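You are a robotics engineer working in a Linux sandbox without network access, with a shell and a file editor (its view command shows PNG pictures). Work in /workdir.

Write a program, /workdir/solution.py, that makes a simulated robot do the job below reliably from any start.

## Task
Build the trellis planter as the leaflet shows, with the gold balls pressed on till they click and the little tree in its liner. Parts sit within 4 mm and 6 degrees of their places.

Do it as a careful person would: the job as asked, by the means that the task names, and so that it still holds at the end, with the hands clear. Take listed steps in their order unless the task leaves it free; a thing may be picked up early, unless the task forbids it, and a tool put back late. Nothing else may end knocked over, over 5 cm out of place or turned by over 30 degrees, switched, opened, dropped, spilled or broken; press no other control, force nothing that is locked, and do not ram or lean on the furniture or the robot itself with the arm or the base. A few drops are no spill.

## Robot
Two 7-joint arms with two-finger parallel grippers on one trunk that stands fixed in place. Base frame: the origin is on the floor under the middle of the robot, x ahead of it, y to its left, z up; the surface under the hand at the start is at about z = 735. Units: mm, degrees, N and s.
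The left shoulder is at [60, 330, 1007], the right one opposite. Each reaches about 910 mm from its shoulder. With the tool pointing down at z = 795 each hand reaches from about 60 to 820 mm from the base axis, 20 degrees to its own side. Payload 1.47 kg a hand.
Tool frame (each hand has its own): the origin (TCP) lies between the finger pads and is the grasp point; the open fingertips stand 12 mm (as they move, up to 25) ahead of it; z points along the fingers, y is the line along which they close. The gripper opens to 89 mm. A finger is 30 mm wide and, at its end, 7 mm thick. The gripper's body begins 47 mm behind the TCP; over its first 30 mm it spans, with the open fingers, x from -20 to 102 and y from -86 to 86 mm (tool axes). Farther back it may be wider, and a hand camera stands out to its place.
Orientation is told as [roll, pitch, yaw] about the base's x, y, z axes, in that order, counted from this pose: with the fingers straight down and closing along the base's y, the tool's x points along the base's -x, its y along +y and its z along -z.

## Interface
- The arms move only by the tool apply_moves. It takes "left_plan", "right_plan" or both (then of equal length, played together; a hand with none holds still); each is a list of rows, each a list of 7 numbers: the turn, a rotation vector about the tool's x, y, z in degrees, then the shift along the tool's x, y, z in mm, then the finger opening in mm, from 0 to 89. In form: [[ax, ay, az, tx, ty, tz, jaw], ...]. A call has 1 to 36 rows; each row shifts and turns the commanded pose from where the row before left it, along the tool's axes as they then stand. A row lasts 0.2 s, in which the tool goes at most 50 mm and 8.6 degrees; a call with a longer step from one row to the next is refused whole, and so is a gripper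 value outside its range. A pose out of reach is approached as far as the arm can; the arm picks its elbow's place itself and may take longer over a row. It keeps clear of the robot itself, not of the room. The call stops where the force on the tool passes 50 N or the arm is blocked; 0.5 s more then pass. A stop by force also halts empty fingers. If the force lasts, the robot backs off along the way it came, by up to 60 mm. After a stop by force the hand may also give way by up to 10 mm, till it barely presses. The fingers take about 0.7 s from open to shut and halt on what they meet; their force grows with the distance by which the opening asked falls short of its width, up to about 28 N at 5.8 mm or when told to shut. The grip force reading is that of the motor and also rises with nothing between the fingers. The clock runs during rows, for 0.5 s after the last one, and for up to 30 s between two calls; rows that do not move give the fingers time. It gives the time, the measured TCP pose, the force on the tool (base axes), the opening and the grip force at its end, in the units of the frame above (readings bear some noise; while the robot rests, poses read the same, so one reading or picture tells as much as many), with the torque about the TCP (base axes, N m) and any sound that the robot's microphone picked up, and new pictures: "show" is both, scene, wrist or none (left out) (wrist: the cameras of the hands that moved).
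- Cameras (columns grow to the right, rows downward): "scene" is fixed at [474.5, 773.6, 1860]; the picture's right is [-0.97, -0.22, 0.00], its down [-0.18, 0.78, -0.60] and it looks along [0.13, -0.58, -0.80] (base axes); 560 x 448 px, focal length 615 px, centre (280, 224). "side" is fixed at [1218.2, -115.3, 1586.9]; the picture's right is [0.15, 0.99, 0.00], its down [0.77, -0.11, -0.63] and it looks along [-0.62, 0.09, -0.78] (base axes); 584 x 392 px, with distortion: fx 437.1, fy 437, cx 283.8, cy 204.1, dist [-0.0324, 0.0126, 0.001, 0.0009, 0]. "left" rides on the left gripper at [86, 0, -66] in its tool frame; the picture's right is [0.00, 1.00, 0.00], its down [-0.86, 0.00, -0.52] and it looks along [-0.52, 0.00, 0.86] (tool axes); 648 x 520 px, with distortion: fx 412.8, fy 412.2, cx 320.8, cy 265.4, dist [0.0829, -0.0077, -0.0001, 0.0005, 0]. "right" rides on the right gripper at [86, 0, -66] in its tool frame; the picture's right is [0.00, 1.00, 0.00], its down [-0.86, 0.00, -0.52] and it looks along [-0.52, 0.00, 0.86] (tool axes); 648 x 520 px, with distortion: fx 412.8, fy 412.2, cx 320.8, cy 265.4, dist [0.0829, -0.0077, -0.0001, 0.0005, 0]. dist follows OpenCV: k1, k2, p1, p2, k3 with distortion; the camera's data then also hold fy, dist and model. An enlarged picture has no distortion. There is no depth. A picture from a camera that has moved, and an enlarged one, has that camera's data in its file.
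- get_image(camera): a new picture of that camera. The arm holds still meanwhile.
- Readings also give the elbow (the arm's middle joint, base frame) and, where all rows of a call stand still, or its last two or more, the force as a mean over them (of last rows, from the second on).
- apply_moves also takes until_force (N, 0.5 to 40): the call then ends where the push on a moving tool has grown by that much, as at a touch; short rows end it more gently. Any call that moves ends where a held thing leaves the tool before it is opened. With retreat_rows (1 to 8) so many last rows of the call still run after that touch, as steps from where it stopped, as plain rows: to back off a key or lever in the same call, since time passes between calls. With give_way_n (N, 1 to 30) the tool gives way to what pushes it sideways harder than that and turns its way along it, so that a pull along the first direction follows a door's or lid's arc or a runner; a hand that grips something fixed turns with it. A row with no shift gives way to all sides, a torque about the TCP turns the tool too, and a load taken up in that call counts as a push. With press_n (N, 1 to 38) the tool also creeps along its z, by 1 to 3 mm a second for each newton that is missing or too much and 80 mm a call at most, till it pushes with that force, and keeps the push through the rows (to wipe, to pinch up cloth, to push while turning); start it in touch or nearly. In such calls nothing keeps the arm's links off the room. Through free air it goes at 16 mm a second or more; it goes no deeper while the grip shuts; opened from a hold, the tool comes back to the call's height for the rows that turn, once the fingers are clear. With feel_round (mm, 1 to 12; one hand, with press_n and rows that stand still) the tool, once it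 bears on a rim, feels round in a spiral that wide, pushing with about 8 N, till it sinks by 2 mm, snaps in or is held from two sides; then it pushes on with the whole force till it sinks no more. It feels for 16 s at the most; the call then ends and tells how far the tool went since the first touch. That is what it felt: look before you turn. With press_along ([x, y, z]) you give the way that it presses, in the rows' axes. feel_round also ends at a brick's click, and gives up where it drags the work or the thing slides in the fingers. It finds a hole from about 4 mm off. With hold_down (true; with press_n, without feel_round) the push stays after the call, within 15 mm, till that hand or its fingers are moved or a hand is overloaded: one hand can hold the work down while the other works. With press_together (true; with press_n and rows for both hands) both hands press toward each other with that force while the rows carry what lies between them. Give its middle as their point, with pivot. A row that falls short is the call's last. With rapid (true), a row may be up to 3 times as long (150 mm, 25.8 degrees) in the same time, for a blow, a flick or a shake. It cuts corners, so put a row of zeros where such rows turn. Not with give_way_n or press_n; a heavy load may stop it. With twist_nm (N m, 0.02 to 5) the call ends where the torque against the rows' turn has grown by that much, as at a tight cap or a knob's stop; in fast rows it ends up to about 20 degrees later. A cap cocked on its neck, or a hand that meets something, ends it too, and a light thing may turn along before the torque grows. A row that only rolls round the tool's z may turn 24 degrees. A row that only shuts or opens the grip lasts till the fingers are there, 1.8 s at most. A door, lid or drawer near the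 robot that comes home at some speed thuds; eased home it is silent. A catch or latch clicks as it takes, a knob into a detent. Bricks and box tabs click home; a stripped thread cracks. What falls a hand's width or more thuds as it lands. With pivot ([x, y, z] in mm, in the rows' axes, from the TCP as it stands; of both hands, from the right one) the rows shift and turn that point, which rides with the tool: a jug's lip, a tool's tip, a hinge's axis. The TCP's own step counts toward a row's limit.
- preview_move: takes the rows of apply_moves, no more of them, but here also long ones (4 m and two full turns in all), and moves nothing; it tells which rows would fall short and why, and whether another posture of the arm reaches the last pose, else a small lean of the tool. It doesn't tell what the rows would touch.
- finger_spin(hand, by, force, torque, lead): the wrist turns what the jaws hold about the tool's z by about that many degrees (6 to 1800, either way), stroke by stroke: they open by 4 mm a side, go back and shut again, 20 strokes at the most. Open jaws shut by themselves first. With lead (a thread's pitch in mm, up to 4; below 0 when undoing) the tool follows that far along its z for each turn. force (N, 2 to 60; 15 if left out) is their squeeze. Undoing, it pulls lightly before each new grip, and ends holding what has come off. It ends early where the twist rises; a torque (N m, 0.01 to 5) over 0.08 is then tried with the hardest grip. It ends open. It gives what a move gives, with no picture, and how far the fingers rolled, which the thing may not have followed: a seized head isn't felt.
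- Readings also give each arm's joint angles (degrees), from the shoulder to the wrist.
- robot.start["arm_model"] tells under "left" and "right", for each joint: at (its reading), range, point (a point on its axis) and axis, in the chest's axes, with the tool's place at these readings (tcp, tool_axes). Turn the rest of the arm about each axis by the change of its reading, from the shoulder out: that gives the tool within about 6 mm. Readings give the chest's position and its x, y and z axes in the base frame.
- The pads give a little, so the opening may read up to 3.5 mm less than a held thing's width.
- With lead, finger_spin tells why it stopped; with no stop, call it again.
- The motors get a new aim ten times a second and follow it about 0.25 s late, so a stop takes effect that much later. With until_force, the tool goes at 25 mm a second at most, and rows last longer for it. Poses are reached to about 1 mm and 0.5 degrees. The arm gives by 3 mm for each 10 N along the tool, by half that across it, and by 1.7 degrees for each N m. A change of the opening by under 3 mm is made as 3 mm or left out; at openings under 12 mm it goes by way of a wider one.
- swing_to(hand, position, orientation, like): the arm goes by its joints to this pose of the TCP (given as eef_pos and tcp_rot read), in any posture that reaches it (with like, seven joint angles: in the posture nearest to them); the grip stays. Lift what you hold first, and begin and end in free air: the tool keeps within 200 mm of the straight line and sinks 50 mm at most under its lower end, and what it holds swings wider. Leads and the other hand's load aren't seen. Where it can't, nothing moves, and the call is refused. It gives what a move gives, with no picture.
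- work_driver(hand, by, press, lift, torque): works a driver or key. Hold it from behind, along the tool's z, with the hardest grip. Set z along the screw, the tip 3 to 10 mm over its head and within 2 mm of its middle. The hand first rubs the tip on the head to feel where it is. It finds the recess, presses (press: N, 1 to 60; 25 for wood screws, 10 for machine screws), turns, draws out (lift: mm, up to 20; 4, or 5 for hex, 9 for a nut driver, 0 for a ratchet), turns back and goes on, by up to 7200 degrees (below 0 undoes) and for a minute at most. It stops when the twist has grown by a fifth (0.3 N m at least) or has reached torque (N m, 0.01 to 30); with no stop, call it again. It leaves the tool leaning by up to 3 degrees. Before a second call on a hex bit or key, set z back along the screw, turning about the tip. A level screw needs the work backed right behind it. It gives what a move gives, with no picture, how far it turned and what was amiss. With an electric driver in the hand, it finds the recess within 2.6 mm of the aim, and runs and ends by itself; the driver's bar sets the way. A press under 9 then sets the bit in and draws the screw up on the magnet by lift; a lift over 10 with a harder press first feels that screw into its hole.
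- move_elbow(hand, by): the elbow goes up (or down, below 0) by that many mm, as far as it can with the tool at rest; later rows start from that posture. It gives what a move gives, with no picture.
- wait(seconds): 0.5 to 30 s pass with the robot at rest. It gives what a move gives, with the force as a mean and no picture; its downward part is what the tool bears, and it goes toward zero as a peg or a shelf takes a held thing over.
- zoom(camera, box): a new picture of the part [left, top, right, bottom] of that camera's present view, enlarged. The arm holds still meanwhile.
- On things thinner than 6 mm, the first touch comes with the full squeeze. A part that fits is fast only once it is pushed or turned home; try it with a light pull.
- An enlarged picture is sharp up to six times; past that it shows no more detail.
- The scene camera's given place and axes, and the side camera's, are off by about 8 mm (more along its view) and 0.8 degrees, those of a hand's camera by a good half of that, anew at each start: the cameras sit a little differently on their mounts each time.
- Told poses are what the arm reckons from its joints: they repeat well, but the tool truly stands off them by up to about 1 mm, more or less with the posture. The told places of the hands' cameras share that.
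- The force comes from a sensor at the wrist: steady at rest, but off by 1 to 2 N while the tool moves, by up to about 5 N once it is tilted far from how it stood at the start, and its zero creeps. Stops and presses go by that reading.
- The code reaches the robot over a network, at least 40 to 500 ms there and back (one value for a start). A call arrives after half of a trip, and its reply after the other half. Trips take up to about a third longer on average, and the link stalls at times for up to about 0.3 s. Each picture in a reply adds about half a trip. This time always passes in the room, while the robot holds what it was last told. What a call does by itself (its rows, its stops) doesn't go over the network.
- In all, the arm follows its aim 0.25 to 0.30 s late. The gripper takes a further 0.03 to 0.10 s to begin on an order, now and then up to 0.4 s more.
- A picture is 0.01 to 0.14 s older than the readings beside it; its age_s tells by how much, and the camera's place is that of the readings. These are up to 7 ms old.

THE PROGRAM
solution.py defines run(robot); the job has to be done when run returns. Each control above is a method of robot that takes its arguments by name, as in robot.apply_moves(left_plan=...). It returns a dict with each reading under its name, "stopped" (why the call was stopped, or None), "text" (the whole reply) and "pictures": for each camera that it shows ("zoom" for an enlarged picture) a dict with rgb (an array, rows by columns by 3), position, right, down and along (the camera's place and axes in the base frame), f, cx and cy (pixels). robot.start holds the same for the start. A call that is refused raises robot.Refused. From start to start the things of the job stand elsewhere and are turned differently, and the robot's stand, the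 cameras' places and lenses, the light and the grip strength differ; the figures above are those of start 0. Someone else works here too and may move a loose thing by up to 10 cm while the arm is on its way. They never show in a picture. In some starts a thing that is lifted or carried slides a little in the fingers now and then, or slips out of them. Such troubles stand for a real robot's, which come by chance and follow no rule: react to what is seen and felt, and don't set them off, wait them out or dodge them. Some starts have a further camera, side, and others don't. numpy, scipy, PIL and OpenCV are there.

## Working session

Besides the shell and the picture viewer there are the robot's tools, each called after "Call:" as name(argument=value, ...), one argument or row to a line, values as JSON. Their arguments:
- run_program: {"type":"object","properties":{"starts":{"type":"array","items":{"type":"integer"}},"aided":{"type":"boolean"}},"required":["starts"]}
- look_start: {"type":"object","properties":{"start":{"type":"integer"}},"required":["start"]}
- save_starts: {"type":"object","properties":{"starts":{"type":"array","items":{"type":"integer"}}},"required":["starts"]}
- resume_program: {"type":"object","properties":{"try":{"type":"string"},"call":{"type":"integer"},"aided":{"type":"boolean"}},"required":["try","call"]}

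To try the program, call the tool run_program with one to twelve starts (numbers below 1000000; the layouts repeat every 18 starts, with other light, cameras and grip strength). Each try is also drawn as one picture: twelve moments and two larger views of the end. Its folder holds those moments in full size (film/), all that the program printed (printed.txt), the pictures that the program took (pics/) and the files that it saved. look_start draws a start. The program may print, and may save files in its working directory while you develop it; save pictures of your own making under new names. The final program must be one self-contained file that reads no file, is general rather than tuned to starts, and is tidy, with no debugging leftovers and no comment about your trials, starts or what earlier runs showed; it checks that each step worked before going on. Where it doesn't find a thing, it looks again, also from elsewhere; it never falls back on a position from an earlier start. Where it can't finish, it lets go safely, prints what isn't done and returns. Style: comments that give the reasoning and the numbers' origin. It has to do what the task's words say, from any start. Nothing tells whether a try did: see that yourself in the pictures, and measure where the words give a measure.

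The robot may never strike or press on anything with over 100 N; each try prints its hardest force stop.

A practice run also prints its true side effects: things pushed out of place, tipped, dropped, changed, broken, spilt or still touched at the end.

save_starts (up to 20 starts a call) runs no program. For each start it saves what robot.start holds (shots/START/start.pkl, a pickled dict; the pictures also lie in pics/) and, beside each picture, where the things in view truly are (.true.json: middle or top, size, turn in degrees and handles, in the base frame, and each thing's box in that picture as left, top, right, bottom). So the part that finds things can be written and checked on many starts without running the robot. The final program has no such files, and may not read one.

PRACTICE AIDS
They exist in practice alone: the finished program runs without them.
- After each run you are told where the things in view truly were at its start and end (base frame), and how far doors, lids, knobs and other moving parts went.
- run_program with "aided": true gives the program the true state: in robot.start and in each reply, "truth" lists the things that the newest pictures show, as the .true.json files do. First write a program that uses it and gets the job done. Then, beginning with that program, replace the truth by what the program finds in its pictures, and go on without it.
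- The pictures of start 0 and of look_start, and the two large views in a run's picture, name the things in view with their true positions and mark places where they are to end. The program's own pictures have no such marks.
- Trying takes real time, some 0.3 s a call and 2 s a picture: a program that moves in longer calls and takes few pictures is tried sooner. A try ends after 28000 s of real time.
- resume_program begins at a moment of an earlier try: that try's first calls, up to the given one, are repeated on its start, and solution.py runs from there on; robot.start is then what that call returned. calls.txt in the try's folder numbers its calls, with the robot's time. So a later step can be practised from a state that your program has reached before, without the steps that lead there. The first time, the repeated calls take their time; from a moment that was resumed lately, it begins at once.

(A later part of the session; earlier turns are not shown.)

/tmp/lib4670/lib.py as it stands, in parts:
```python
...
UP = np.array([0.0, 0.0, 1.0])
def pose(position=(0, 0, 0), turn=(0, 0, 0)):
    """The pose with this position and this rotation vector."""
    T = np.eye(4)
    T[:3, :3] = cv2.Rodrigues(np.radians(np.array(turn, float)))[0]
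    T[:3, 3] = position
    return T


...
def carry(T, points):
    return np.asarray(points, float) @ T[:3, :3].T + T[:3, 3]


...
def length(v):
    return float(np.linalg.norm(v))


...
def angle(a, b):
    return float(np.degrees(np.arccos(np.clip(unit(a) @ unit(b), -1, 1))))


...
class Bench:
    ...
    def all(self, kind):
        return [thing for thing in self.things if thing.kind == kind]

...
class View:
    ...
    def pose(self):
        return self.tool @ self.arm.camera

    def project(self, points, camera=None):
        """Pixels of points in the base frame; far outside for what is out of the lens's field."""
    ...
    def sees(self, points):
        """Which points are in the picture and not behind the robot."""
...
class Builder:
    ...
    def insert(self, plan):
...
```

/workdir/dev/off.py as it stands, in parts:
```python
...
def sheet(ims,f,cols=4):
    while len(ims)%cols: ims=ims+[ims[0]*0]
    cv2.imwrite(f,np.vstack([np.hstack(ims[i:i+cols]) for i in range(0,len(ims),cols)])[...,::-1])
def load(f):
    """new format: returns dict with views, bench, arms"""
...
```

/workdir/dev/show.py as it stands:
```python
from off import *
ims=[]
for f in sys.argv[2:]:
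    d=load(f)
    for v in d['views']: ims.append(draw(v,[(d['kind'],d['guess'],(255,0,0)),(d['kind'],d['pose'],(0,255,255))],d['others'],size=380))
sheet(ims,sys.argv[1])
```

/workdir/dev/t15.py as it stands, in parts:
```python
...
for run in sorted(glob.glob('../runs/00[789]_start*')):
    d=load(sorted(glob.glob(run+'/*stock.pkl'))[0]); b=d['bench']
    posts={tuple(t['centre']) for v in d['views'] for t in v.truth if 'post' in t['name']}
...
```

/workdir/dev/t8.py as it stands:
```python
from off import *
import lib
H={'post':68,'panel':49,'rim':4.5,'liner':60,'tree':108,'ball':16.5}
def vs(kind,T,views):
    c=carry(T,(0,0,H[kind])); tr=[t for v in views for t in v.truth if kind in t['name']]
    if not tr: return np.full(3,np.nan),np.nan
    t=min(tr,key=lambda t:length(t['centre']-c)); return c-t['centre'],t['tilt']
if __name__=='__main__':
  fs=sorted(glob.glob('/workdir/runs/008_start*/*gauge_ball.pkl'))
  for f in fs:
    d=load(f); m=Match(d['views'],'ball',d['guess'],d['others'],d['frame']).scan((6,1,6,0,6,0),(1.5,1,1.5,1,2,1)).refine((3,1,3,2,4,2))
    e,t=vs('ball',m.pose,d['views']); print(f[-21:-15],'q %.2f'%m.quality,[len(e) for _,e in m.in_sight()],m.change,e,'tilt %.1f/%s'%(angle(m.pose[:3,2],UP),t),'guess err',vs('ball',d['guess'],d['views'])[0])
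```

```bash
cd /workdir; grep -E 'PLAN|GAUGE|ENTERED|TROUBLE|INSPECT' runs/011_start32/log.txt | cut -c1-120 | awk '/PLAN panel/{f=1} f' | head -46; echo; grep -A52 'PLAN liner' runs/011_start23/log.txt | sed 's/ q \[[^]]*\]//' | cut -c1-130 | head -30
```

```text
PLAN panel left [625.2 269.3 744.2] tilt 0 -> [615.3  47.5 766.1] grip 0 cost 3.0 
  GAUGE panel q 0.81 n 278 [ 0.1  0.4 -0.8  0.3 -0.2  0.1] vs [ 0.7 -1.1 -1.1] tilt 0.5/0
  ENTERED True 86.3
  INSPECT panel q 0.89 n 235 [-0.  -0.9  0.3  0.1  0.2 -0.2] vs [ 0.3 -0.7 -0.7] tilt 0.2/0
PLAN panel left [682.8 268.8 742.8] tilt 1 -> [557.1 -10.4 766.1] grip 0 cost 3.1 nudged
  GAUGE panel q 0.77 n 246 [-1.4  0.2  2.3  0.2  0.5 -0.2] vs [-0.3 -2.9  0.2] tilt 0.7/0
  ENTERED True 85.5
  GAUGE panel q 0.76 n 255 [-1.4  0.1  0.7  0.1  0.5  0.1] vs [-0.9 -4.4  1.2] tilt 0.8/0
  ENTERED True 85.7
  GAUGE panel q 0.77 n 259 [-0.6  0.1  0.4  0.1  0.2  0.2] vs [-1.5 -4.9  1.4] tilt 0.1/1
  ENTERED False 105.1
  GAUGE panel q 0.82 n 259 [ 0.6  0.  -0.3 -0.  -0.3  0.1] vs [-0.9 -4.5  1.1] tilt 0.4/1
  ENTERED True 85.5
  GAUGE panel q 0.72 n 260 [-1.8  0.1  0.2 -0.  -0.5  0.1] vs [-1.3 -5.8  1.3] tilt 0.6/1
  ENTERED True 86.2
  GAUGE panel q 0.72 n 264 [-2.4 -0.1  0.5 -0.1 -0.1 -0. ] vs [-1.2 -7.8  1.6] tilt 0.1/0
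  ENTERED True 86.3
  GAUGE panel q 0.70 n 264 [ 0.6  0.1 -0.4  0.1  0.2  0.1] vs [-0.9 -7.3  1.7] tilt 0.2/0
  ENTERED False 105.7
  GAUGE panel q 0.68 n 265 [-0.8 -0.1  0.4 -0.1  0.3 -0.1] vs [-0.8 -8.4  1.4] tilt 0.4/1
  ENTERED False 106.3
  GAUGE panel q 0.71 n 265 [-0.   0.1  0.3  0.  -0.2  0.2] vs [-1.1 -7.9  2.2] tilt 0.2/1
  ENTERED False 106.7
  GAUGE panel q 0.71 n 266 [-0.2 -0.  -0.3  0.  -0.  -0.1] vs [-1.4 -8.6  2. ] tilt 0.3/0
  ENTERED True 85.9
TROUBLE 447 the panel does not go in
PLAN panel left [681.9 270.1 741.8] tilt 3 -> [555.3  -4.8 766.1] grip 0 cost 2.6 
  GAUGE panel q 0.51 n 255 [  5.1  -0.2 -31.2   0.3  -4.2  -0.1] vs [-0.7 -4.7  4. ] tilt 3.7/12
  GAUGE panel q 0.70 n 220 [  2.7   0.  -28.3  -0.5 -13.2  -0. ] vs [-0.7 -3.8  7.4] tilt 12.8/12
  GAUGE panel q 0.84 n 238 [ 0.2 -0.5 -8.6 -0.1  2.1 -0. ] vs [-0.3 -1.2 -0.4] tilt 2.2/2
  GAUGE panel q 0.79 n 238 [-0.1 -0.  -0.  -0.1  0.1  0. ] vs [-0.5 -1.8  0.2] tilt 0.1/0
  ENTERED True 85.9
  INSPECT panel q 0.86 n 231 [-0.   1.1  0.6 -0.2  0.5 -0.3] vs [ 0.2 -0.8 -0.3] tilt 0.5/0
PLAN panel left [741.7 269.4 745.6] tilt 0 -> [611.  -65.  766.1] grip 10 cost 3.3 nudged
  GAUGE panel q 0.72 n 254 [-0.2  0.1 -1.   0.  -0.4 -0.2] vs [ 1.  -0.3 -0.7] tilt 0.5/0
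  ENTERED True 85.7
  INSPECT panel q 0.79 n 314 [-0.  -0.6  0.5 -0.5  0.3 -0.2] vs [ 0.  -0.6 -0.4] tilt 0.5/0
PLAN panel left [799.9 269.1 745.9] tilt 0 -> [671.2  -9.3 766.1] grip 10 cost 5.8 nudged
  GAUGE panel q 0.87 n 262 [-0.1  0.2 -0.2 -0.  -0.1  0.2] vs [-0.9 -1.1  0.1] tilt 0.1/0
  ENTERED True 86.2
  INSPECT panel q 0.92 n 252 [ 0.  -0.2  0.4  0.1 -0.  -0.5] vs [-0.5 -1.3 -0.5] tilt 0.1/0
PLAN rim left [793.6 -10.9 758.7] tilt 0 -> [613.3  -7.1 866.1] grip 20 cost 9.8 nudged
  GAUGE rim q 0.84 n 452 [-1.8 -0.  -9.8 -0.6  3.9 -0. ] vs [-0.6 -1.3  0.4] tilt 4.1/4
  GAUGE rim q 0.80 n 453 [-0.  -0.  -0.1  0.1 -0.   0. ] vs [-0.5 -1.6 -0.2] tilt 0.4/0
  ENTERED True 12.9
  INSPECT rim q 0.93 n 692 [-0.1 -0.   0.9 -0.1 -0.  -0.2] vs [ 0.2 -1.  -0.6] tilt 0.1/0

PLAN liner right [ 813.2 -130.3  744.9] tilt 0 -> [ 749.8 -219.7  744.9] grip 20 cost 6.4 
663 ap l 1271 31  [379.1 407.5 1093.7] [0.1 -34.9 -53.2] F [-1.0 0.0 0.0] w 0.0 22.2  
664 ap l 1272 1  [379.2 407.5 1093.7] [0.1 -34.9 -53.2] F [-1.0 -0.3 -0.1] w 88.8 0.0  
665 ap r 1279 27  [776.7 -162.7 936.5] [0.2 19.5 165.4] F [-0.8 -0.7 -0.2] w 20.3 0.1  
  PRE liner q 0.54 n 161 [-1.4  0.9 -0.1  0.5  0.3 -0.2] vs [-1.9  1.2  0.1] tilt 0.8/0
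668 ap r 1282 3  [782.1 -163.6 916.1] [-0.3 19.4 165.2] F [-0.9 -0.6 0.0] w 20.3 0.0  
669 ap r 1285 12 until=6 [796.7 -168.6 870.9] [-0.3 19.4 165.2] F [-0.9 -0.7 -0.2] w 20.3 0.0  
670 ap r 1286 1  [796.7 -168.5 871.3] [0.1 18.9 165.3] F [-0.9 -0.6 0.8] w 6.7 28.2  
671 ap r 1288 7  [798.8 -168.6 900.7] [-0.2 19.6 164.7] F [-0.8 -0.6 -1.8] w 6.7 27.8  
672 ap r 1291 10  [745.4 -261.0 893.5] [-0.2 19.8 -179.8] F [-0.7 -0.7 -1.8] w 6.7 27.6  
  watch q 0.84 n 61 [ 0.3 -2.1  0.5]
  GAUGE liner q 0.64 n 224 [-0.1  1.9  2.1 -0.8  1.  -0. ] vs [-0.3 -0.4  2.8] tilt 1.3/1
  ENTERED True 25.9
677 ap r 1296 6 until=5 [745.3 -259.0 875.2] [0.8 19.1 -179.9] F [-0.5 -0.7 -1.5] w 6.7 27.9  
678 ap r 1298 11 until=4 [745.3 -260.0 871.9] [0.7 19.1 -180.0] F [-0.6 -1.2 0.4] w 6.7 28.0 stopped in row 7 (right hand): TOUCH 
679 ap r 1300 9 until=9 [746.1 -260.4 871.5] [0.7 19.0 -179.5] F [-0.7 -1.2 0.9] w 6.7 27.9 stopped in row 8 (right hand): TOUCH 
680 ap r 1302 6  [746.2 -259.9 892.4] [0.8 19.1 -179.5] F [-0.9 -0.9 -1.8] w 6.7 27.7  
681 ap r 1304 7  [744.9 -259.7 892.8] [0.8 19.1 -179.5] F [-0.9 -0.9 -1.8] w 6.7 27.9  
  watch q 0.80 n 60 [ 0.4 -2.1  0.4]
  GAUGE liner q 0.75 n 224 [ 0.   0.4 -0.3 -0.4 -0.1  0. ] vs [ 0.3 -1.2  3.1] tilt 0.4/0
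  ENTERED True 24.3
686 ap r 1309 6 until=5 [746.2 -259.2 875.4] [1.1 19.0 -179.8] F [-0.8 -0.7 -1.7] w 6.7 27.7  
687 ap r 1311 11 until=4 [745.0 -258.6 871.9] [1.0 19.0 -179.9] F [-0.8 -1.2 -1.1] w 6.7 27.8 stopped in row 6 (right hand): TOUCH
688 ap r 1313 9 until=9 [745.6 -259.5 871.4] [1.1 19.1 -179.6] F [-1.4 -1.3 0.6] w 6.7 27.5 stopped in row 7 (right hand): TOUCH 
689 ap r 1314 6  [745.1 -258.7 892.0] [1.2 19.0 -179.6] F [-1.0 -0.9 -1.7] w 6.7 27.9  
690 ap r 1317 7  [745.3 -258.8 893.0] [1.2 19.1 -179.6] F [-0.9 -0.9 -1.8] w 6.7 27.7  
  watch q 0.85 n 60 [ 0.2 -2.   0.5]
  GAUGE liner q 0.76 n 223 [-0.   0.1  0.1 -0.1 -0.  -0. ] vs [-0.1 -0.9  3.2] tilt 0.1/1
  ENTERED True 24.4
695 ap r 1322 6 until=5 [745.7 -258.3 875.7] [1.8 19.3 -179.4] F [-0.7 -1.0 -1.6] w 6.7 27.8  
```

```bash
cd /workdir; grep -A36 'PLAN panel left \[682.8' runs/011_start32/log.txt | sed 's/ q \[[^]]*\]//' | cut -c1-130; cd dev; python3 show.py /tmp/a.png $(ls ../runs/011_start32/*gauge_panel.pkl | sed -n '2p;12p')
```

```text
PLAN panel left [682.8 268.8 742.8] tilt 1 -> [557.1 -10.4 766.1] grip 0 cost 3.1 nudged
336 ap l 603 19  [670.4 267.8 889.6] [-5.6 -0.2 89.4] F [-0.9 -1.0 -0.2] w 24.8 0.2  
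  PRE panel q 0.88 n 146 [-0.5  0.3  0.  -0.1 -0.3  0.6] vs [ 0.1 -0.7 -2.2] tilt 0.7/0
339 ap l 606 3  [671.8 269.5 866.9] [-6.0 0.2 89.9] F [-0.9 -1.2 -0.5] w 24.8 0.1  
340 ap l 608 12 until=6 [676.5 269.2 819.4] [-5.6 -0.2 89.9] F [-0.7 -1.1 -0.1] w 24.8 0.0  
341 ap l 610 1  [677.0 269.2 819.6] [-5.8 -0.1 89.9] F [0.7 -0.9 0.0] w 4.7 26.0  
342 ap l 612 7  [673.6 269.1 848.7] [-5.6 0.2 89.9] F [-0.7 -1.1 -0.6] w 4.7 26.5  
343 ap l 618 25  [556.8 -9.4 967.5] [0.1 0.2 89.7] F [-0.6 -0.8 -0.3] w 4.7 26.3  
  watch q 0.98 n 83 [-0.6 -0.2  1.2]
  GAUGE panel q 0.77 n 246 [-1.4  0.2  2.3  0.2  0.5 -0.2] vs [-0.3 -2.9  0.2] tilt 0.7/0
348 ap l 622 6 until=4 [558.3 -5.4 952.1] [-0.2 3.5 89.9] F [-0.7 -1.1 -0.6] w 4.7 25.6  
349 ap l 624 4 until=4 [557.8 -6.2 947.4] [-0.2 3.5 89.9] F [-0.7 -1.1 -0.2] w 4.7 26.2  
350 ap l 629 25 until=4 [557.8 -9.6 926.0] [-0.4 -0.6 90.4] F [-0.7 -1.0 -0.6] w 4.7 25.7  
  ENTERED True 85.5
351 ap l 633 18 until=5 [558.2 -9.4 852.8] [-0.3 -0.6 90.1] F [-0.6 -1.4 -1.8] w 4.7 26.5 stopped in row 17 (left hand): TOUCH 
352 ap l 635 4 until=10 [558.7 -9.4 852.2] [-0.3 -0.7 90.1] F [-2.4 0.1 4.1] w 4.7 26.3  
353 ap l 637 14 until=9 [558.9 -9.3 848.5] [-0.2 -0.6 90.2] F [-1.3 -1.1 -0.1] w 4.7 26.1 stopped in row 8 (left hand): TOUCH 
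354 ap l 642 22  [558.2 -7.9 964.7] [-0.3 -0.6 90.0] F [-0.4 -0.8 -0.5] w 4.7 26.3  
355 ap l 644 7  [558.2 -9.5 964.8] [0.0 -0.2 90.0] F [-0.5 -1.0 -0.5] w 4.7 25.9  
  watch q 0.94 n 86 [-1.1  0.4  1.2]
  GAUGE panel q 0.76 n 255 [-1.4  0.1  0.7  0.1  0.5  0.1] vs [-0.9 -4.4  1.2] tilt 0.8/0
360 ap l 649 6 until=4 [558.4 -4.4 951.4] [-0.5 3.0 90.0] F [-0.7 -1.1 -0.4] w 4.7 26.3  
361 ap l 650 4 until=4 [557.6 -5.2 945.9] [-0.5 3.0 90.0] F [-0.5 -1.2 -0.4] w 4.7 26.1  
362 ap l 656 24 until=4 [558.4 -6.7 925.5] [0.3 -0.9 89.7] F [-0.4 -0.9 -0.2] w 4.7 26.2  
  ENTERED True 85.7
363 ap l 660 18 until=5 [557.8 -8.7 852.3] [-0.5 -1.0 89.8] F [-0.5 -2.7 -3.7] w 4.7 25.9 stopped in row 17 (left hand): TOUCH 
364 ap l 661 4 until=10 [558.5 -8.6 852.7] [-0.3 -1.1 90.0] F [-2.9 -1.4 4.2] w 4.7 26.2  
365 ap l 666 21  [558.0 -8.1 959.6] [-0.3 -1.1 89.9] F [-0.4 -1.1 -0.6] w 4.7 26.3  
366 ap l 668 7  [557.8 -7.9 963.9] [-0.3 -1.1 89.9] F [-0.3 -1.0 -0.3] w 4.7 26.2  
  watch q 0.94 n 86 [-1.1  0.4  1.2]
  GAUGE panel q 0.77 n 259 [-0.6  0.1  0.4  0.1  0.2  0.2] vs [-1.5 -4.9  1.4] tilt 0.1/1
371 ap l 673 6 until=4 [558.4 -2.9 951.0] [-0.6 3.0 89.9] F [-0.5 -1.2 -0.6] w 4.7 26.3  
372 ap l 674 4 until=4 [558.2 -2.5 946.2] [-0.2 2.7 89.9] F [-0.6 -1.1 -0.7] w 4.7 26.6  
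373 ap l 676 25 until=4 [558.7 -3.4 944.2] [-0.2 2.6 89.9] F [-0.4 -1.3 0.5] w 4.7 26.2 stopped in row 6 (left hand): TOUCH 
  ENTERED False 105.1
374 ap l 678 6  [558.7 -2.6 962.5] [-0.5 2.9 89.4] F [-0.5 -1.0 -0.6] w 4.7 26.4  
375 ap l 680 7  [558.4 -7.2 963.7] [-0.2 -1.3 89.9] F [-0.2 -0.9 -0.5] w 4.7 26.4  
```

View /tmp/a.png

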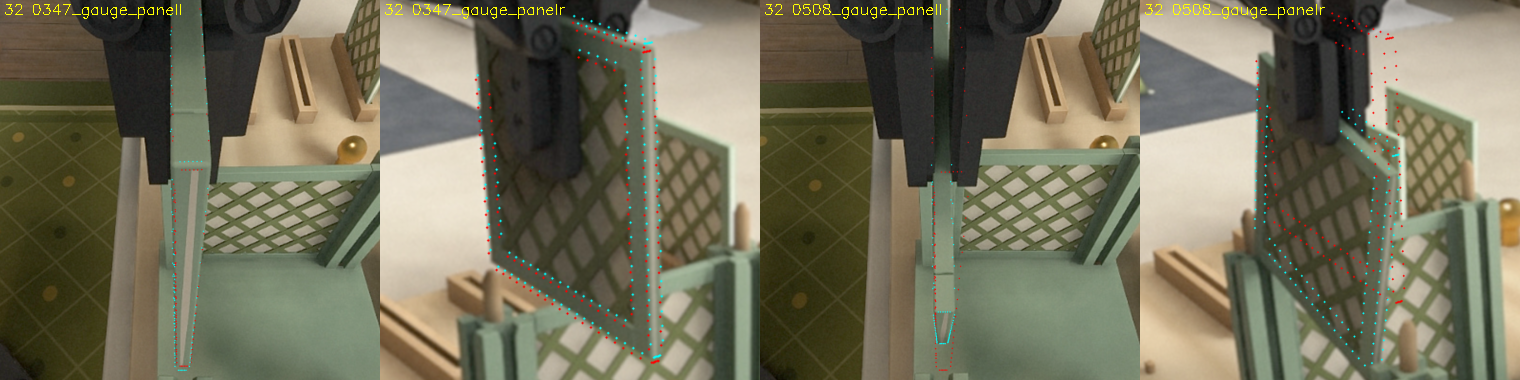

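```bash
cd /workdir; grep -h BASE runs/011*/log.txt | sed 's/\(0\.[0-9][0-9]\)[0-9]*/\1/' | awk '{printf "%s; ", $0}' | tr -s ' ' | cut -c1-1500; cd dev; cat > t17.py <<'E'
"""sheet of the parts that lie oddly in the surveys"""
from t8 import *
def odd(d):
    th={(t['name'],tuple(t['centre'])):t for v in d['views'] for t in v.truth}
    for t in th.values():
        k=next((k for k in H if k in t['name']),None)
        if k: yield k,t
ims=[]; cases=[]
for run in sys.argv[1:]:
    seen=[]
    for i,f in enumerate(sorted(glob.glob(run+'/*stock.pkl'))):
        d=load(f)
        for k,t in odd(d):
            c=np.array(t['centre'])
            new=all(length(c-s)>8 for s in seen); seen.append(c)
            built=any(length(carry(x.pose,(0,0,H[k]))-c)<5 for x in d['bench'].all(k))
            if i and new and not built and (t['tilt']>2 or k=='ball' and c[2]>800):
                vs_=[v for v in d['views'] if v.sees(c[None]+[[60,0,0],[-60,0,0],[0,60,0],[0,-60,0]]).all()]
                if not vs_: print('unseen',f,k,c); continue
                v=min(vs_,key=lambda v:abs(angle(v.pose[:3,3]-c,UP)-25)); p=v.project(c)
                im=cv2.resize(cv2.getRectSubPix((255*(v.rgb/255.)**.7).astype(np.uint8),(250,250),tuple(p)),(300,300),interpolation=cv2.INTER_CUBIC)[::-1,::-1].copy()
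                cv2.putText(im,'%d: %s %s z%d t%d'%(len(ims),f.split('start')[1][:-10],k,c[2],t['tilt']),(2,12),0,.45,(255,0,0)); ims.append(im); cases.append((f,k,t))
sheet(ims,'/tmp/a.png',6); pickle.dump(cases,open('/tmp/cases.pkl','wb'))
E
python3 t17.py ../runs/011_start{18,20,25,27,28,30,32,34,35} ../runs/009_start{1,15}; cp /tmp/cases.pkl cases1.pkl
```

```text
 BASE 0.98 [ 0.1 -0. -0. 0. 0. 0. ]; BASE 0.90 [ 0.2 0.1 -0. 0. 0. -0. ]; BASE 0.95 [ 0.1 -0. 0. -0. 0. -0. ]; BASE 0.96 [ 0.1 -0.1 -0. -0. 0. -0. ]; BASE 0.86 [-0.2 -0.2 0. 0. 0. -0.1]; BASE 0.56 [-0.4 -1.9 0. 0. -0. 3.6]; BASE 0.56 [ 2. -2.5 0. 0. -0. -4.9]; BASE 0.95 [-0. -0.2 -0. 0. 0. 0.1]; BASE 0.88 [ 0.1 -0.1 0. 0. -0. -0. ]; BASE 0.87 [ 0.3 0.1 0. -0. -0. -0.2]; BASE 0.70 [ 0.3 -0. 0. 0. -0. -0.2]; BASE 0.89 [-0.4 -0.3 -0. -0. -0. 0. ]; BASE 0.91 [ 0.4 0.4 -0. -0. 0. -0.1]; BASE 0.80 [ 0.3 0.5 -0. -0. 0. -0.2]; BASE 0.82 [-0.1 0.1 -0. 0. 0. -0.1]; BASE 0.86 [ 0.2 0.4 -0. 0. 0. 0. ]; BASE 0.82 [-2.3 0. -0. 0. 0. -3.5]; BASE 0.83 [-0.1 -0.2 0. 0. -0. 0.1]; BASE 0.88 [ 0.1 -0.4 -0. 0. 0. -0. ]; BASE 0.91 [-0.1 -0.1 0. -0. -0. 0. ]; BASE 0.79 [ 0.1 -0.1 0. -0. -0. -0. ]; BASE 0.68 [ 0.2 -0.3 0. 0. 0. -0.1]; BASE 0.91 [ 0.3 0.2 0. -0. 0. -0.1]; BASE 0.85 [-0.1 0.1 0. 0. 0. -0.1]; BASE 0.90 [-0.6 0.2 0. 0. 0. -0.1]; BASE 0.86 [-1.8 3.5 0. -0. 0. -2.1]; BASE 0.87 [-1.6 -0.3 0. 0. -0. -0.3]; BASE 0.90 [-1.1 0. -0. -0. 0. 0. ]; BASE 0.86 [-0.1 1.2 0. 0. -0. 2.3]; BASE 0.57 [-0.5 -0.8 -0. -0. -0. -4.5]; BASE 0.58 [-0.1 1.9 -0. 0. 0. 0.7]; BASE 0.61 [ 2.7 3.3 -0. -0. 0. -0.2]; BASE 0.72 [-2.8 -0.3 -0. -0. -0. 0.9]; BASE 0.88 [ 0.1 -0.7 0. 0. -0. -0. ]; BASE 0.84 [ 1. -0.4 -0. 0. 0. -0.8]; BASE 0.87 [ 0. -0.5 0. 0. -0. -0.1]; 
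unseen ../runs/011_start20/0200_stock.pkl post [568. -98. 837.]
unseen ../runs/011_start32/0711_stock.pkl ball [557.  53. 894.]
```

View /tmp/a.png

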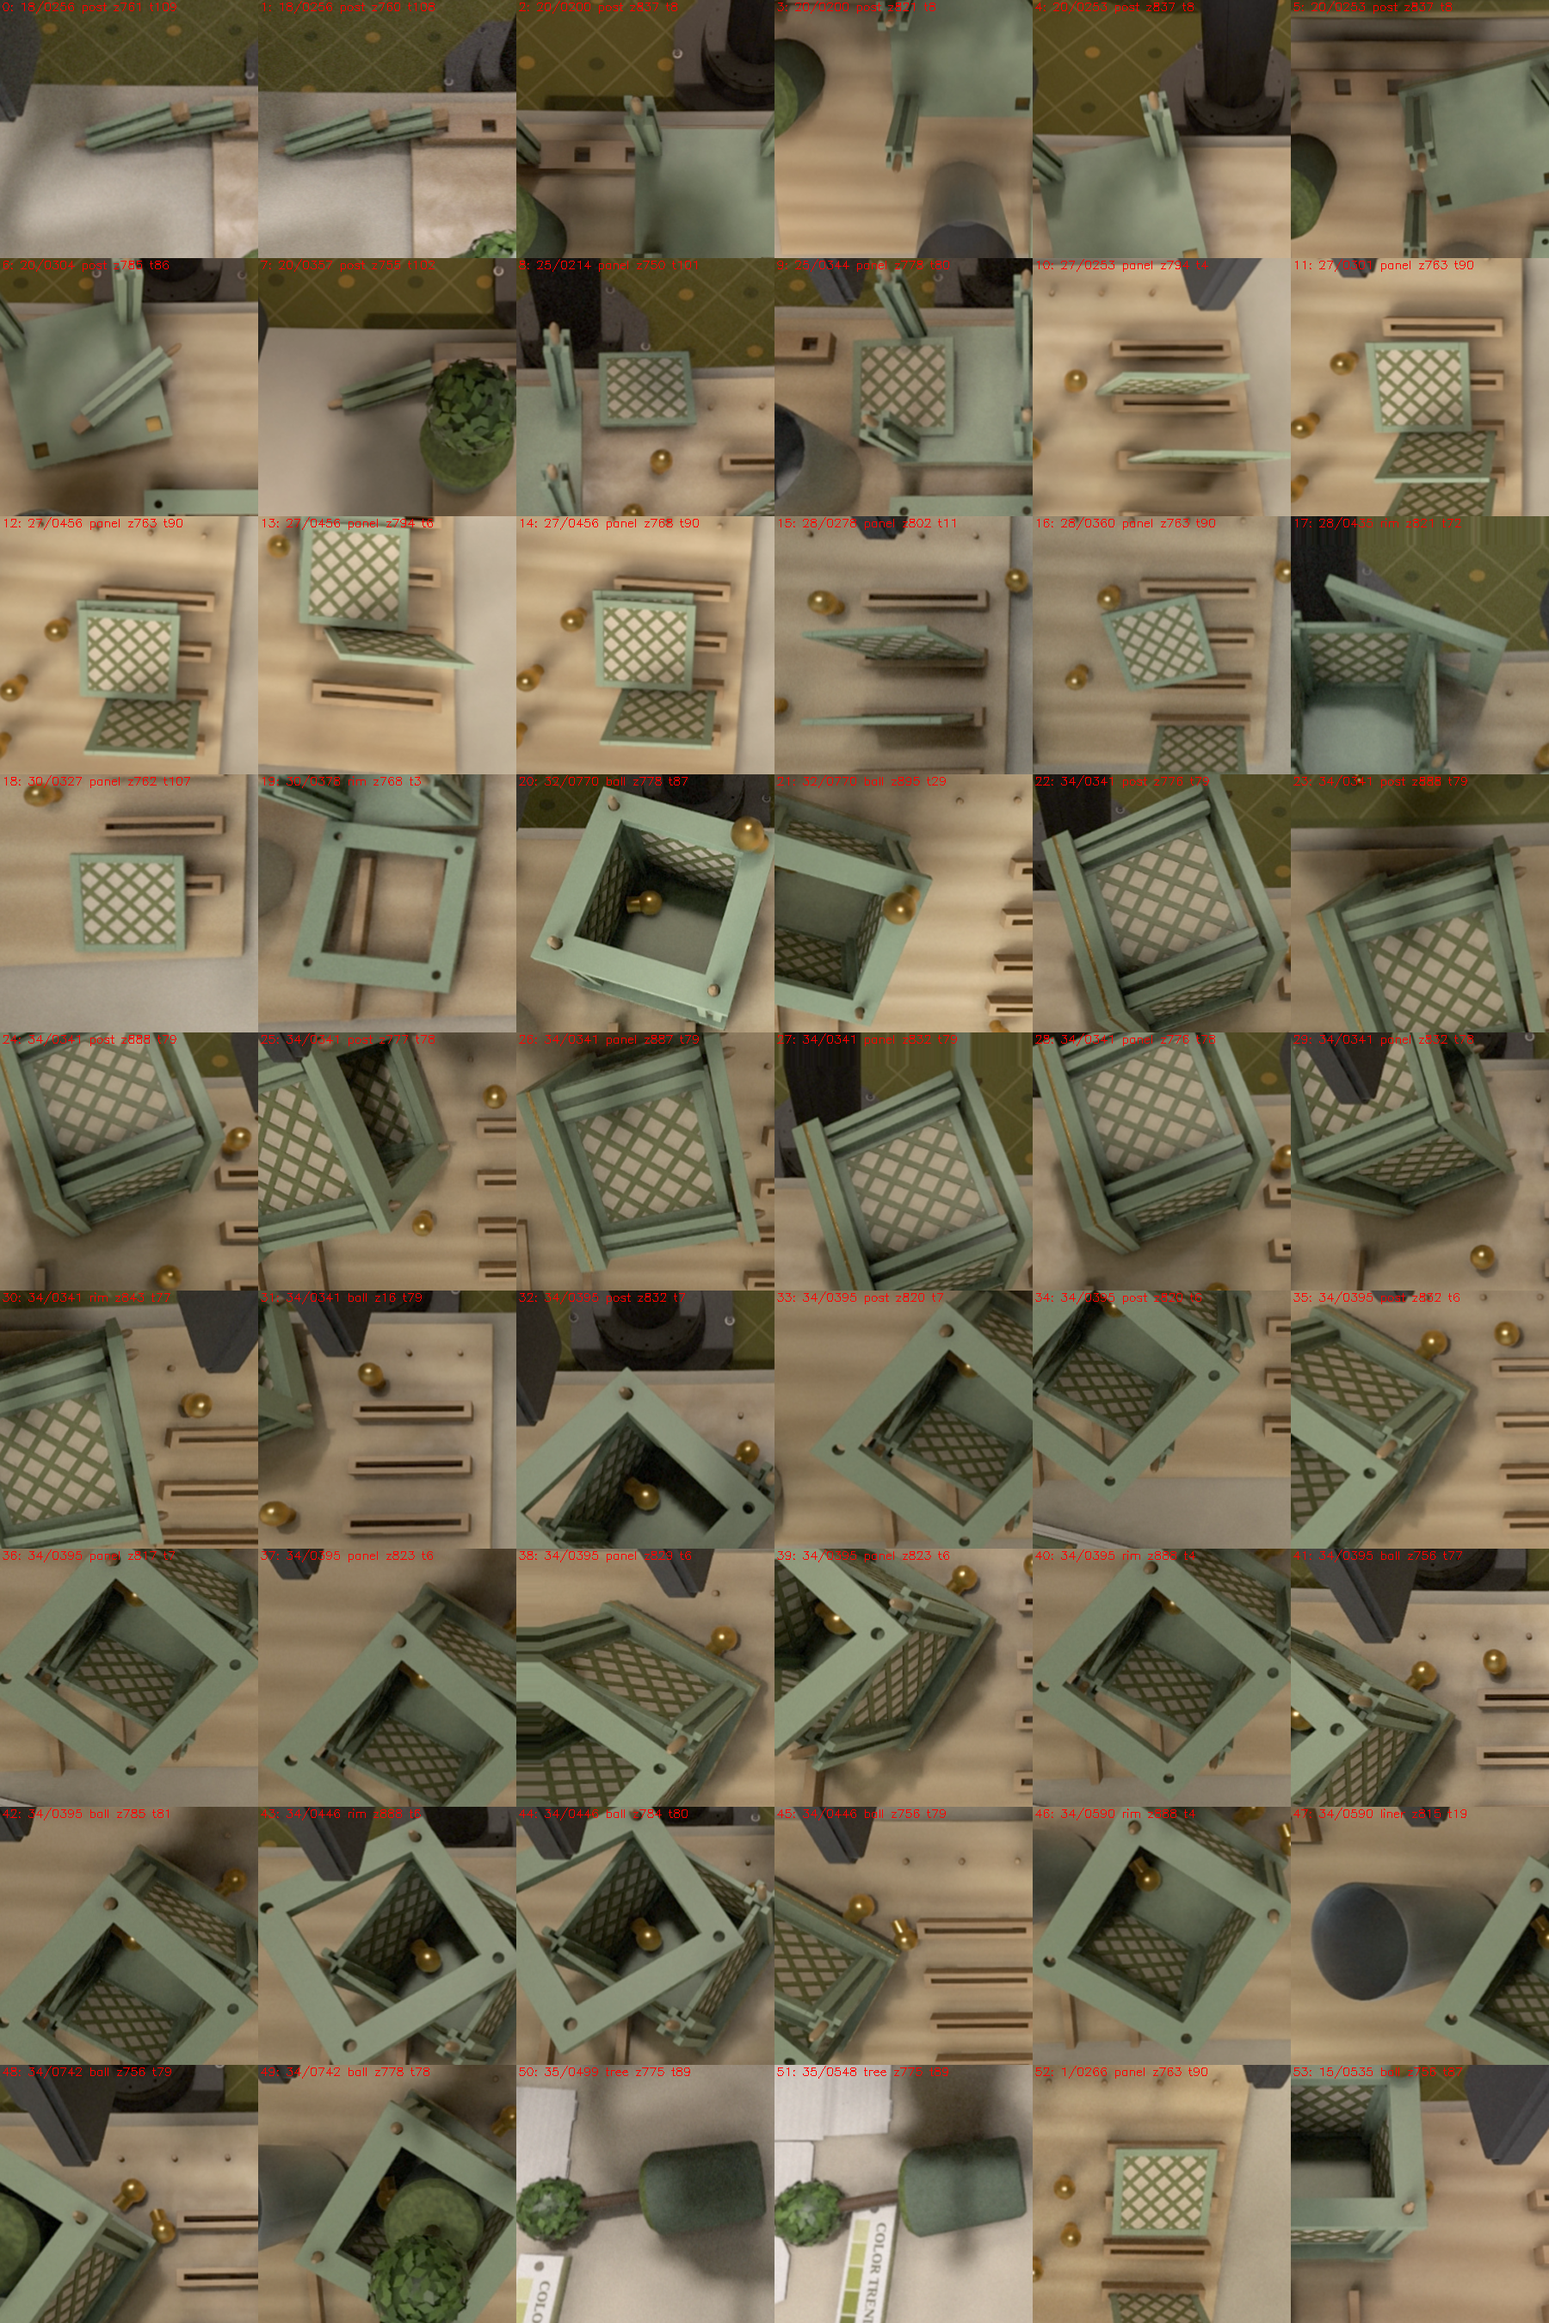

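```bash
cd /workdir; grep -m1 -B5 -A8 '^DROP' runs/011_start34/log.txt | cut -c1-150; echo; grep -B5 -A8 '^DROP' runs/011_start20/log.txt | sed -n 16,29p| cut -c1-150; echo; grep -B3 -A3 'TROUBLE \(259\|355\)' runs/011_start27/log.txt | cut -c1-150; grep -B4 'TROUBLE' runs/011_start35/log.txt | cut -c1-190
```

```text
289 ap l 573 17  [673.4 98.9 937.0] [0.2 0.2 150.2] F [0.3 -0.4 -1.1] w 23.3 28.5 q [14 40 11 65 -7 75 -6]  
  watch q 0.97 n 64 [ 0.8 -0.3  0.4]
  GAUGE ball q 0.82 n 60 [ 0.1  0.7  1.4  0.8  0.7 -0. ] vs [ 0.4 -0.4  0.8] tilt 1.4/1
294 ap l 578 7 until=4 [672.7 98.9 920.0] [-0.9 -0.7 150.3] F [0.1 -0.6 -1.1] w 23.3 28.2 q [15 41 10 66 -8 74 -5]  
295 ap l 580 4 until=4 [673.8 98.6 914.9] [-0.6 -1.1 149.8] F [-0.1 -0.5 -1.1] w 23.3 28.1 q [15 42 10 66 -8 74 -6]  
DROP
296 ap l 581 5  [673.5 99.6 909.6] [-0.9 -0.7 149.8] F [0.0 -0.6 -0.9] w 31.4 0.2 q [15 42 10 67 -8 72 -6]  
297 ap l 582 1  [673.3 99.3 909.9] [-0.9 -0.7 149.8] F [0.0 -0.7 -0.5] w 23.7 27.6 q [15 42 10 67 -8 72 -6]  
TROUBLE 297 practice drop
298 ap l 586 16  [588.2 279.0 802.9] [-0.2 -0.6 165.0] F [-0.2 -0.4 -1.1] w 23.7 28.2 q [1 25 5 113 -4 43 -7]  thud
299 ap l 589 13 until=5 [589.3 279.0 777.2] [-0.2 -0.6 165.0] F [-0.1 -0.6 -0.5] w 23.7 27.6 q [1 28 5 113 -4 40 -7] stopped in row 12 (left hand): TO
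300 ap l 590 1  [589.3 279.0 777.2] [-0.2 -0.6 165.0] F [-0.2 -0.6 -0.7] w 33.7 0.0 q [1 28 5 113 -4 40 -7]  
301 ap l 592 6  [589.9 278.8 817.7] [-0.2 -0.6 165.0] F [0.1 -0.7 -1.0] w 33.7 0.0 q [1 23 5 112 -3 45 -7]  
302 ap l 600 35  [375.0 357.8 1092.8] [0.1 -35.3 -53.4] F [0.2 -0.5 -0.8] w 33.7 0.1 q [-22 -42 -5 140 32 77 94]  

148 ap r 315 1  [560.7 -232.7 845.1] [-0.2 -0.1 89.8] F [0.0 0.0 0.3] w 20.8 27.8 q [-44 30 60 116 -33 52 124]  
149 ap r 317 7  [560.2 -234.0 875.1] [-0.3 -0.1 89.8] F [0.6 0.0 -0.2] w 20.8 28.5 q [-46 27 63 115 -29 55 121]  
150 ap r 321 13  [557.2 -67.4 890.7] [-0.1 0.2 89.8] F [0.4 0.0 0.0] w 20.8 27.5 q [-19 36 58 100 -34 64 140]  
  watch q 0.98 n 138 [0.5 0.  1.2]
  GAUGE post q 0.71 n 277 [-1.1 -0.3  0.5  0.6  0.   2.6] vs [ 0.7 -0.  -0.5] tilt 0.5/0
DROP
155 ap r 326 6  [556.0 -66.9 874.4] [-0.6 -0.2 87.6] F [0.3 0.0 0.1] w 29.2 0.0 q [-19 36 57 102 -34 61 142]  
156 ap r 327 1  [556.0 -66.9 874.5] [-0.6 -0.2 87.6] F [0.4 0.0 0.7] w 21.1 27.6 q [-19 36 57 102 -34 61 142]  
TROUBLE 156 practice drop
157 ap r 330 13  [563.2 -231.3 888.6] [0.4 0.4 90.2] F [-2.4 0.9 18.1] w 21.6 28.1 q [-46 27 64 112 -29 59 121]  
158 ap r 332 18 until=5 [560.7 -233.1 882.1] [0.6 0.2 89.9] F [-0.5 -0.1 -1.1] w 21.1 28.6 q [-46 27 63 113 -29 58 121] stopped in row 5 (right hand):
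159 ap r 334 1  [561.0 -232.0 883.3] [0.9 0.7 89.8] F [0.9 -0.1 0.5] w 31.2 0.4 q [-45 27 63 113 -29 59 122]  
160 ap r 336 6  [561.8 -232.4 920.1] [-0.4 0.3 89.8] F [0.7 -0.1 0.2] w 31.2 0.1 q [-48 23 66 111 -24 61 118]  
161 ap r 341 21  [379.0 -333.4 1091.8] [0.2 -35.0 53.1] F [0.6 0.0 0.3] w 31.2 0.0 q [-56 -47 19 138 49 91 83]  

  PRE panel q 0.82 n 179 [-0.6 -0.2 -0.  -0.1  0.1  0.1] vs [ 0.7  0.5 -0.2] tilt 3.9/4
258 ap l 525 3  [659.9 244.0 870.6] [-5.5 -0.1 89.7] F [0.2 0.0 -0.2] w 24.5 0.0 q [-1 28 11 97 -8 50 -77]  
259 ap l 527 12 until=6 [662.2 243.5 866.3] [-5.8 -0.1 89.8] F [0.4 0.5 0.8] w 24.8 0.7 q [-1 29 11 97 -8 49 -77] stopped in row 4 (left hand): TOUCH 
TROUBLE 259 the fingers met something on their way to the panel
260 ap l 529 6  [656.7 244.0 905.6] [-5.7 -0.1 89.8] F [0.0 -0.3 -0.3] w 24.5 0.0 q [-1 25 11 96 -7 54 -77]  
261 ap l 537 36  [398.2 301.0 1090.9] [9.3 -31.8 -70.1] F [0.2 -0.1 -0.5] w 24.5 0.2 q [-21 -42 5 140 36 73 87]  
262 ap l 538 6  [379.9 304.9 1090.6] [0.0 -35.1 -53.1] F [0.1 0.1 -0.1] w 24.5 0.0 q [-24 -46 4 142 38 76 99]  
--
  PRE panel q 0.88 n 127 [0.7 0.3 0.1 0.1 0.1 0.6] vs [ 0.9  0.2 -0.9] tilt 5.3/6
354 ap l 744 3  [730.6 268.9 870.3] [-5.2 0.0 90.4] F [0.1 -0.3 -0.3] w 25.2 0.1 q [-143 -54 128 72 43 68 -105]  
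355 ap l 745 12 until=6 [730.8 269.5 867.1] [-5.5 -0.1 90.5] F [-0.3 -0.1 1.8] w 25.5 0.2 q [-143 -54 128 73 44 67 -105] stopped in row 4 (left hand):
TROUBLE 355 the fingers met something on their way to the panel
356 ap l 747 6  [727.5 269.3 906.3] [-5.4 -0.2 90.5] F [0.0 -0.2 -0.3] w 25.2 0.1 q [-142 -52 126 71 42 72 -104]  
357 ap l 755 36  [401.9 304.2 1090.8] [9.7 -31.7 -70.4] F [0.1 0.1 -0.3] w 25.2 0.1 q [-78 -57 35 135 61 104 64]  
358 ap l 757 6  [378.8 305.9 1091.1] [0.2 -34.7 -53.2] F [-0.2 -0.1 0.0] w 25.2 0.0 q [-79 -60 31 138 61 108 76]  
454 ap r 859 12 until=6 [715.2 -335.9 925.1] [0.2 19.8 -104.9] F [0.1 -0.3 0.8] w 88.8 0.1 q [-7 36 1 75 21 67 -90]  
455 ap r 860 1  [715.3 -336.0 925.1] [0.2 19.9 -104.9] F [0.3 -0.4 1.1] w 55.1 28.2 q [-7 36 1 75 21 67 -90]  
456 ap r 862 7  [714.9 -336.2 954.7] [-0.2 19.5 -105.1] F [-0.4 -0.4 -0.2] w 55.1 28.3 q [-7 36 1 71 20 71 -88]  
457 ap r 865 29  [683.3 -203.6 983.7] [0.1 18.2 -119.0] F [-0.5 -0.6 0.8] w 0.0 18.3 q [9 24 -2 86 18 60 -62] stopped in row 9 (right hand): the held thing left the tool; the commanded pose 
TROUBLE 457 the part slipped out of the fingers
--
503 ap r 946 3  [725.0 -471.0 826.4] [-16.8 -27.4 107.3] F [-0.3 -0.8 1.6] w 35.6 0.1 q [-46 63 44 64 -7 65 60]  
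504 ap r 949 12 until=6 [731.9 -447.1 786.0] [-16.8 -27.4 107.3] F [-0.4 -0.6 1.5] w 35.6 0.1 q [-43 65 43 66 -8 60 60]  
505 ap r 950 1  [732.0 -447.0 786.2] [-16.8 -27.5 107.3] F [-0.2 -0.4 1.8] w 12.7 28.5 q [-43 65 43 66 -8 60 60]  
506 ap r 955 23  [714.9 -336.4 926.1] [-5.6 46.1 109.3] F [0.2 0.6 0.8] w 0.0 22.8 q [-2 32 18 91 -64 64 115] stopped in row 18 (right hand): the held thing left the tool; the commanded pose
TROUBLE 506 the part slipped out of the fingers
--
568 ap r 1057 1  [764.5 -421.5 866.6] [1.4 71.3 121.3] F [1.0 0.3 1.8] w 29.7 0.1 q [54 80 -72 93 -5 23 92]  
569 ap r 1059 9  [731.5 -363.7 890.3] [1.4 71.3 121.3] F [0.8 -0.2 1.7] w 29.7 0.1 q [65 76 -74 100 -5 27 92]  
  watch q 0.97 n 65 [ 0.8 -0.9  0.3]
  INSPECT tree q 0.82 n 170 [ 1.6 -4.7  0.7 -0.5 -0.4 -0. ] vs [0.4 0.8 0.1] tilt 0.6/0
TROUBLE 573 the tree is not where it was put
```

```bash
cd /workdir/dev; cat > /tmp/x.py <<'E'
import sys; sys.path.insert(0,'.')
from t8 import *
C=pickle.load(open('cases1.pkl','rb')); ims=[]
for i in (52,18,8):
    f,k,t=C[i]; d=load(f); c=np.array(t['centre']); print(t)
    v=min(d['views'],key=lambda v:angle(v.pose[:3,3]-c,UP)+100*(not v.sees(c[None]+[[60,0,0],[-60,0,0],[0,60,0],[0,-60,0]]).all())); p=v.project(c)
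    im=(255*(v.rgb/255.)**.7).astype(np.uint8); im=cv2.resize(im,None,fx=2,fy=2,interpolation=cv2.INTER_CUBIC)
    for r in d['bench'].all('panel rack'):
        for q in v.project(carry(r.pose,[(x,y,16) for x in(-60,60) for y in(-9.5,9.5)])): cv2.circle(im,tuple((2*q+.5).astype(int).tolist()),2,(255,0,0),-1)
    ims.append(cv2.getRectSubPix(im,(500,500),tuple(2*p))[::-1,::-1])
sheet(ims,'/tmp/a.png',3)
E
python3 /tmp/x.py; grep -B9 'TROUBLE 411' ../runs/011_start27/log.txt | cut -c1-140
```

```text
{'name': 'trellis panel', 'centre': [669.0, 369.0, 763.0], 'size': [102.0, 5.0, 98.0], 'yaw': -90.0, 'tilt': 90, 'foot_top_z': [761.0, 766.0]}
{'name': 'trellis panel', 'centre': [813.0, 346.0, 762.0], 'size': [102.0, 5.0, 98.0], 'yaw': -92.0, 'tilt': 107, 'foot_top_z': [744.0, 780.0]}
{'name': 'trellis panel', 'centre': [534.0, 134.0, 750.0], 'size': [102.0, 5.0, 98.0], 'yaw': -89.0, 'tilt': 101, 'foot_top_z': [738.0, 762.0]}
399 ap l 851 7  [785.3 272.3 894.5] [-5.6 0.1 89.6] F [-0.1 0.0 0.0] w 24.8 0.0 q [-158 -68 121 38 54 84 -100]  
400 ap l 852 3  [786.3 271.4 892.1] [-5.6 0.1 89.6] F [0.0 0.0 0.2] w 24.8 0.0 q [-158 -69 121 38 54 84 -100]  
  PRE panel q 0.90 n 146 [ 0.7 -0.6  0.1 -0.1 -0.3  1. ] vs [ 0.8  0.4 -0.6] tilt 0.6/0
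403 ap l 855 3  [788.2 270.8 870.2] [-5.8 -0.4 90.1] F [-0.1 0.1 -0.1] w 24.8 0.1 q [-156 -70 121 40 54 81 -100]  
404 ap l 858 12 until=6 [793.5 269.4 822.5] [-5.8 0.1 90.4] F [0.1 0.3 -0.1] w 24.8 0.1 q [-156 -74 122 41 56 77 -100]  
405 ap l 859 1  [792.8 269.7 822.6] [-5.8 0.3 90.3] F [-2.3 1.8 0.5] w 4.8 25.7 q [-156 -74 122 42 56 77 -101]  
406 ap l 862 7  [789.7 270.5 852.1] [-5.9 0.4 90.7] F [-0.1 0.3 -0.4] w 4.8 25.9 q [-156 -71 121 42 56 79 -100]  
407 ap l 867 22  [616.3 46.9 968.9] [-0.2 -0.1 -179.8] F [0.0 -0.1 -0.3] w 4.8 25.9 q [-112 -56 102 70 54 92 1]  
  watch q 0.28 n 93 [-3.   0.9 -0.2]
TROUBLE 411 the base is no longer where it was
```

View /tmp/a.png

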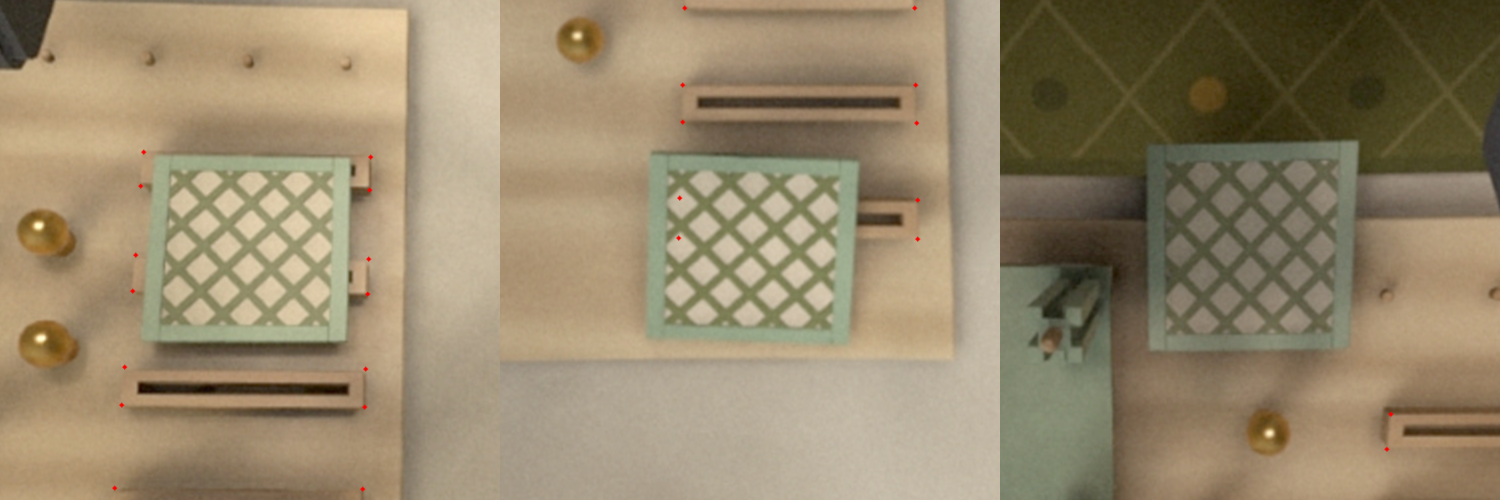

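```bash
cd /workdir/runs/011_start27; ls pics | tail -34 | tr '\n' ' '; grep -A8 'TROUBLE 411' log.txt | cut -c1-140; python3 - <<'E'
import glob,cv2,numpy as np
fs=sorted(glob.glob('pics/*.png')+glob.glob('pics/*.jpg')); z=[f for f in fs if 'zoom' in f]
i=fs.index(z[-1])
cv2.imwrite('/tmp/a.png',np.hstack([cv2.resize(cv2.imread(f),(390,312)) for f in (fs[i-2],fs[i-1],fs[i],z[-2])]))
E
```

```text
440_right.json 440_right.png 443_right.json 443_right.png 450_left.json 450_left.png 458_left.json 458_left.png 460_zoom.json 460_zoom.png 470_left.json 470_left.png 473_left.json 473_left.png 476_left.json 476_left.png 479_left.json 479_left.png 483_left.json 483_left.png 486_left.json 486_left.png 490_right.json 490_right.png 493_right.json 493_right.png 496_right.json 496_right.png 499_right.json 499_right.png 502_right.json 502_right.png 505_right.json 505_right.png TROUBLE 411 the base is no longer where it was
412 ap l 875 20  [782.7 269.0 859.3] [-4.3 0.6 89.1] F [-19.1 -1.0 12.0] w 7.2 27.8 q [-157 -70 123 40 54 82 -101]  
413 ap l 876 16 until=5 [780.4 269.5 860.1] [-3.2 0.6 88.3] F [-8.9 0.3 3.7] w 5.2 26.5 q [-158 -71 123 38 54 84 -101] stopped in row 3 (lef
414 ap l 878 1  [778.5 270.5 860.7] [-2.7 0.6 87.7] F [-1.9 0.4 0.2] w 14.8 0.0 q [-158 -71 123 38 54 84 -102]  
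415 ap l 880 6  [774.6 270.1 898.4] [-4.0 0.6 89.0] F [-0.3 0.4 -0.1] w 14.8 0.1 q [-156 -67 121 41 53 85 -101]  
416 ap l 888 36  [405.2 303.0 1090.3] [9.9 -31.6 -70.4] F [-0.2 0.1 0.0] w 14.8 0.1 q [-84 -60 36 134 64 108 62]  
417 ap l 890 6  [379.4 305.1 1090.2] [0.3 -35.0 -53.4] F [0.1 0.1 0.2] w 14.8 0.1 q [-85 -63 32 138 63 113 74]  
418 ap l 892 1  [379.4 305.1 1090.2] [0.3 -35.0 -53.4] F [0.0 0.1 0.1] w 88.8 0.1 q [-85 -63 32 138 63 113 74]  
419 ap l 896 20  [532.4 539.6 1072.8] [0.0 46.5 -179.7] F [0.1 0.3 -0.1] w 88.8 0.0 q [-93 -32 53 131 75 51 -78]  
```

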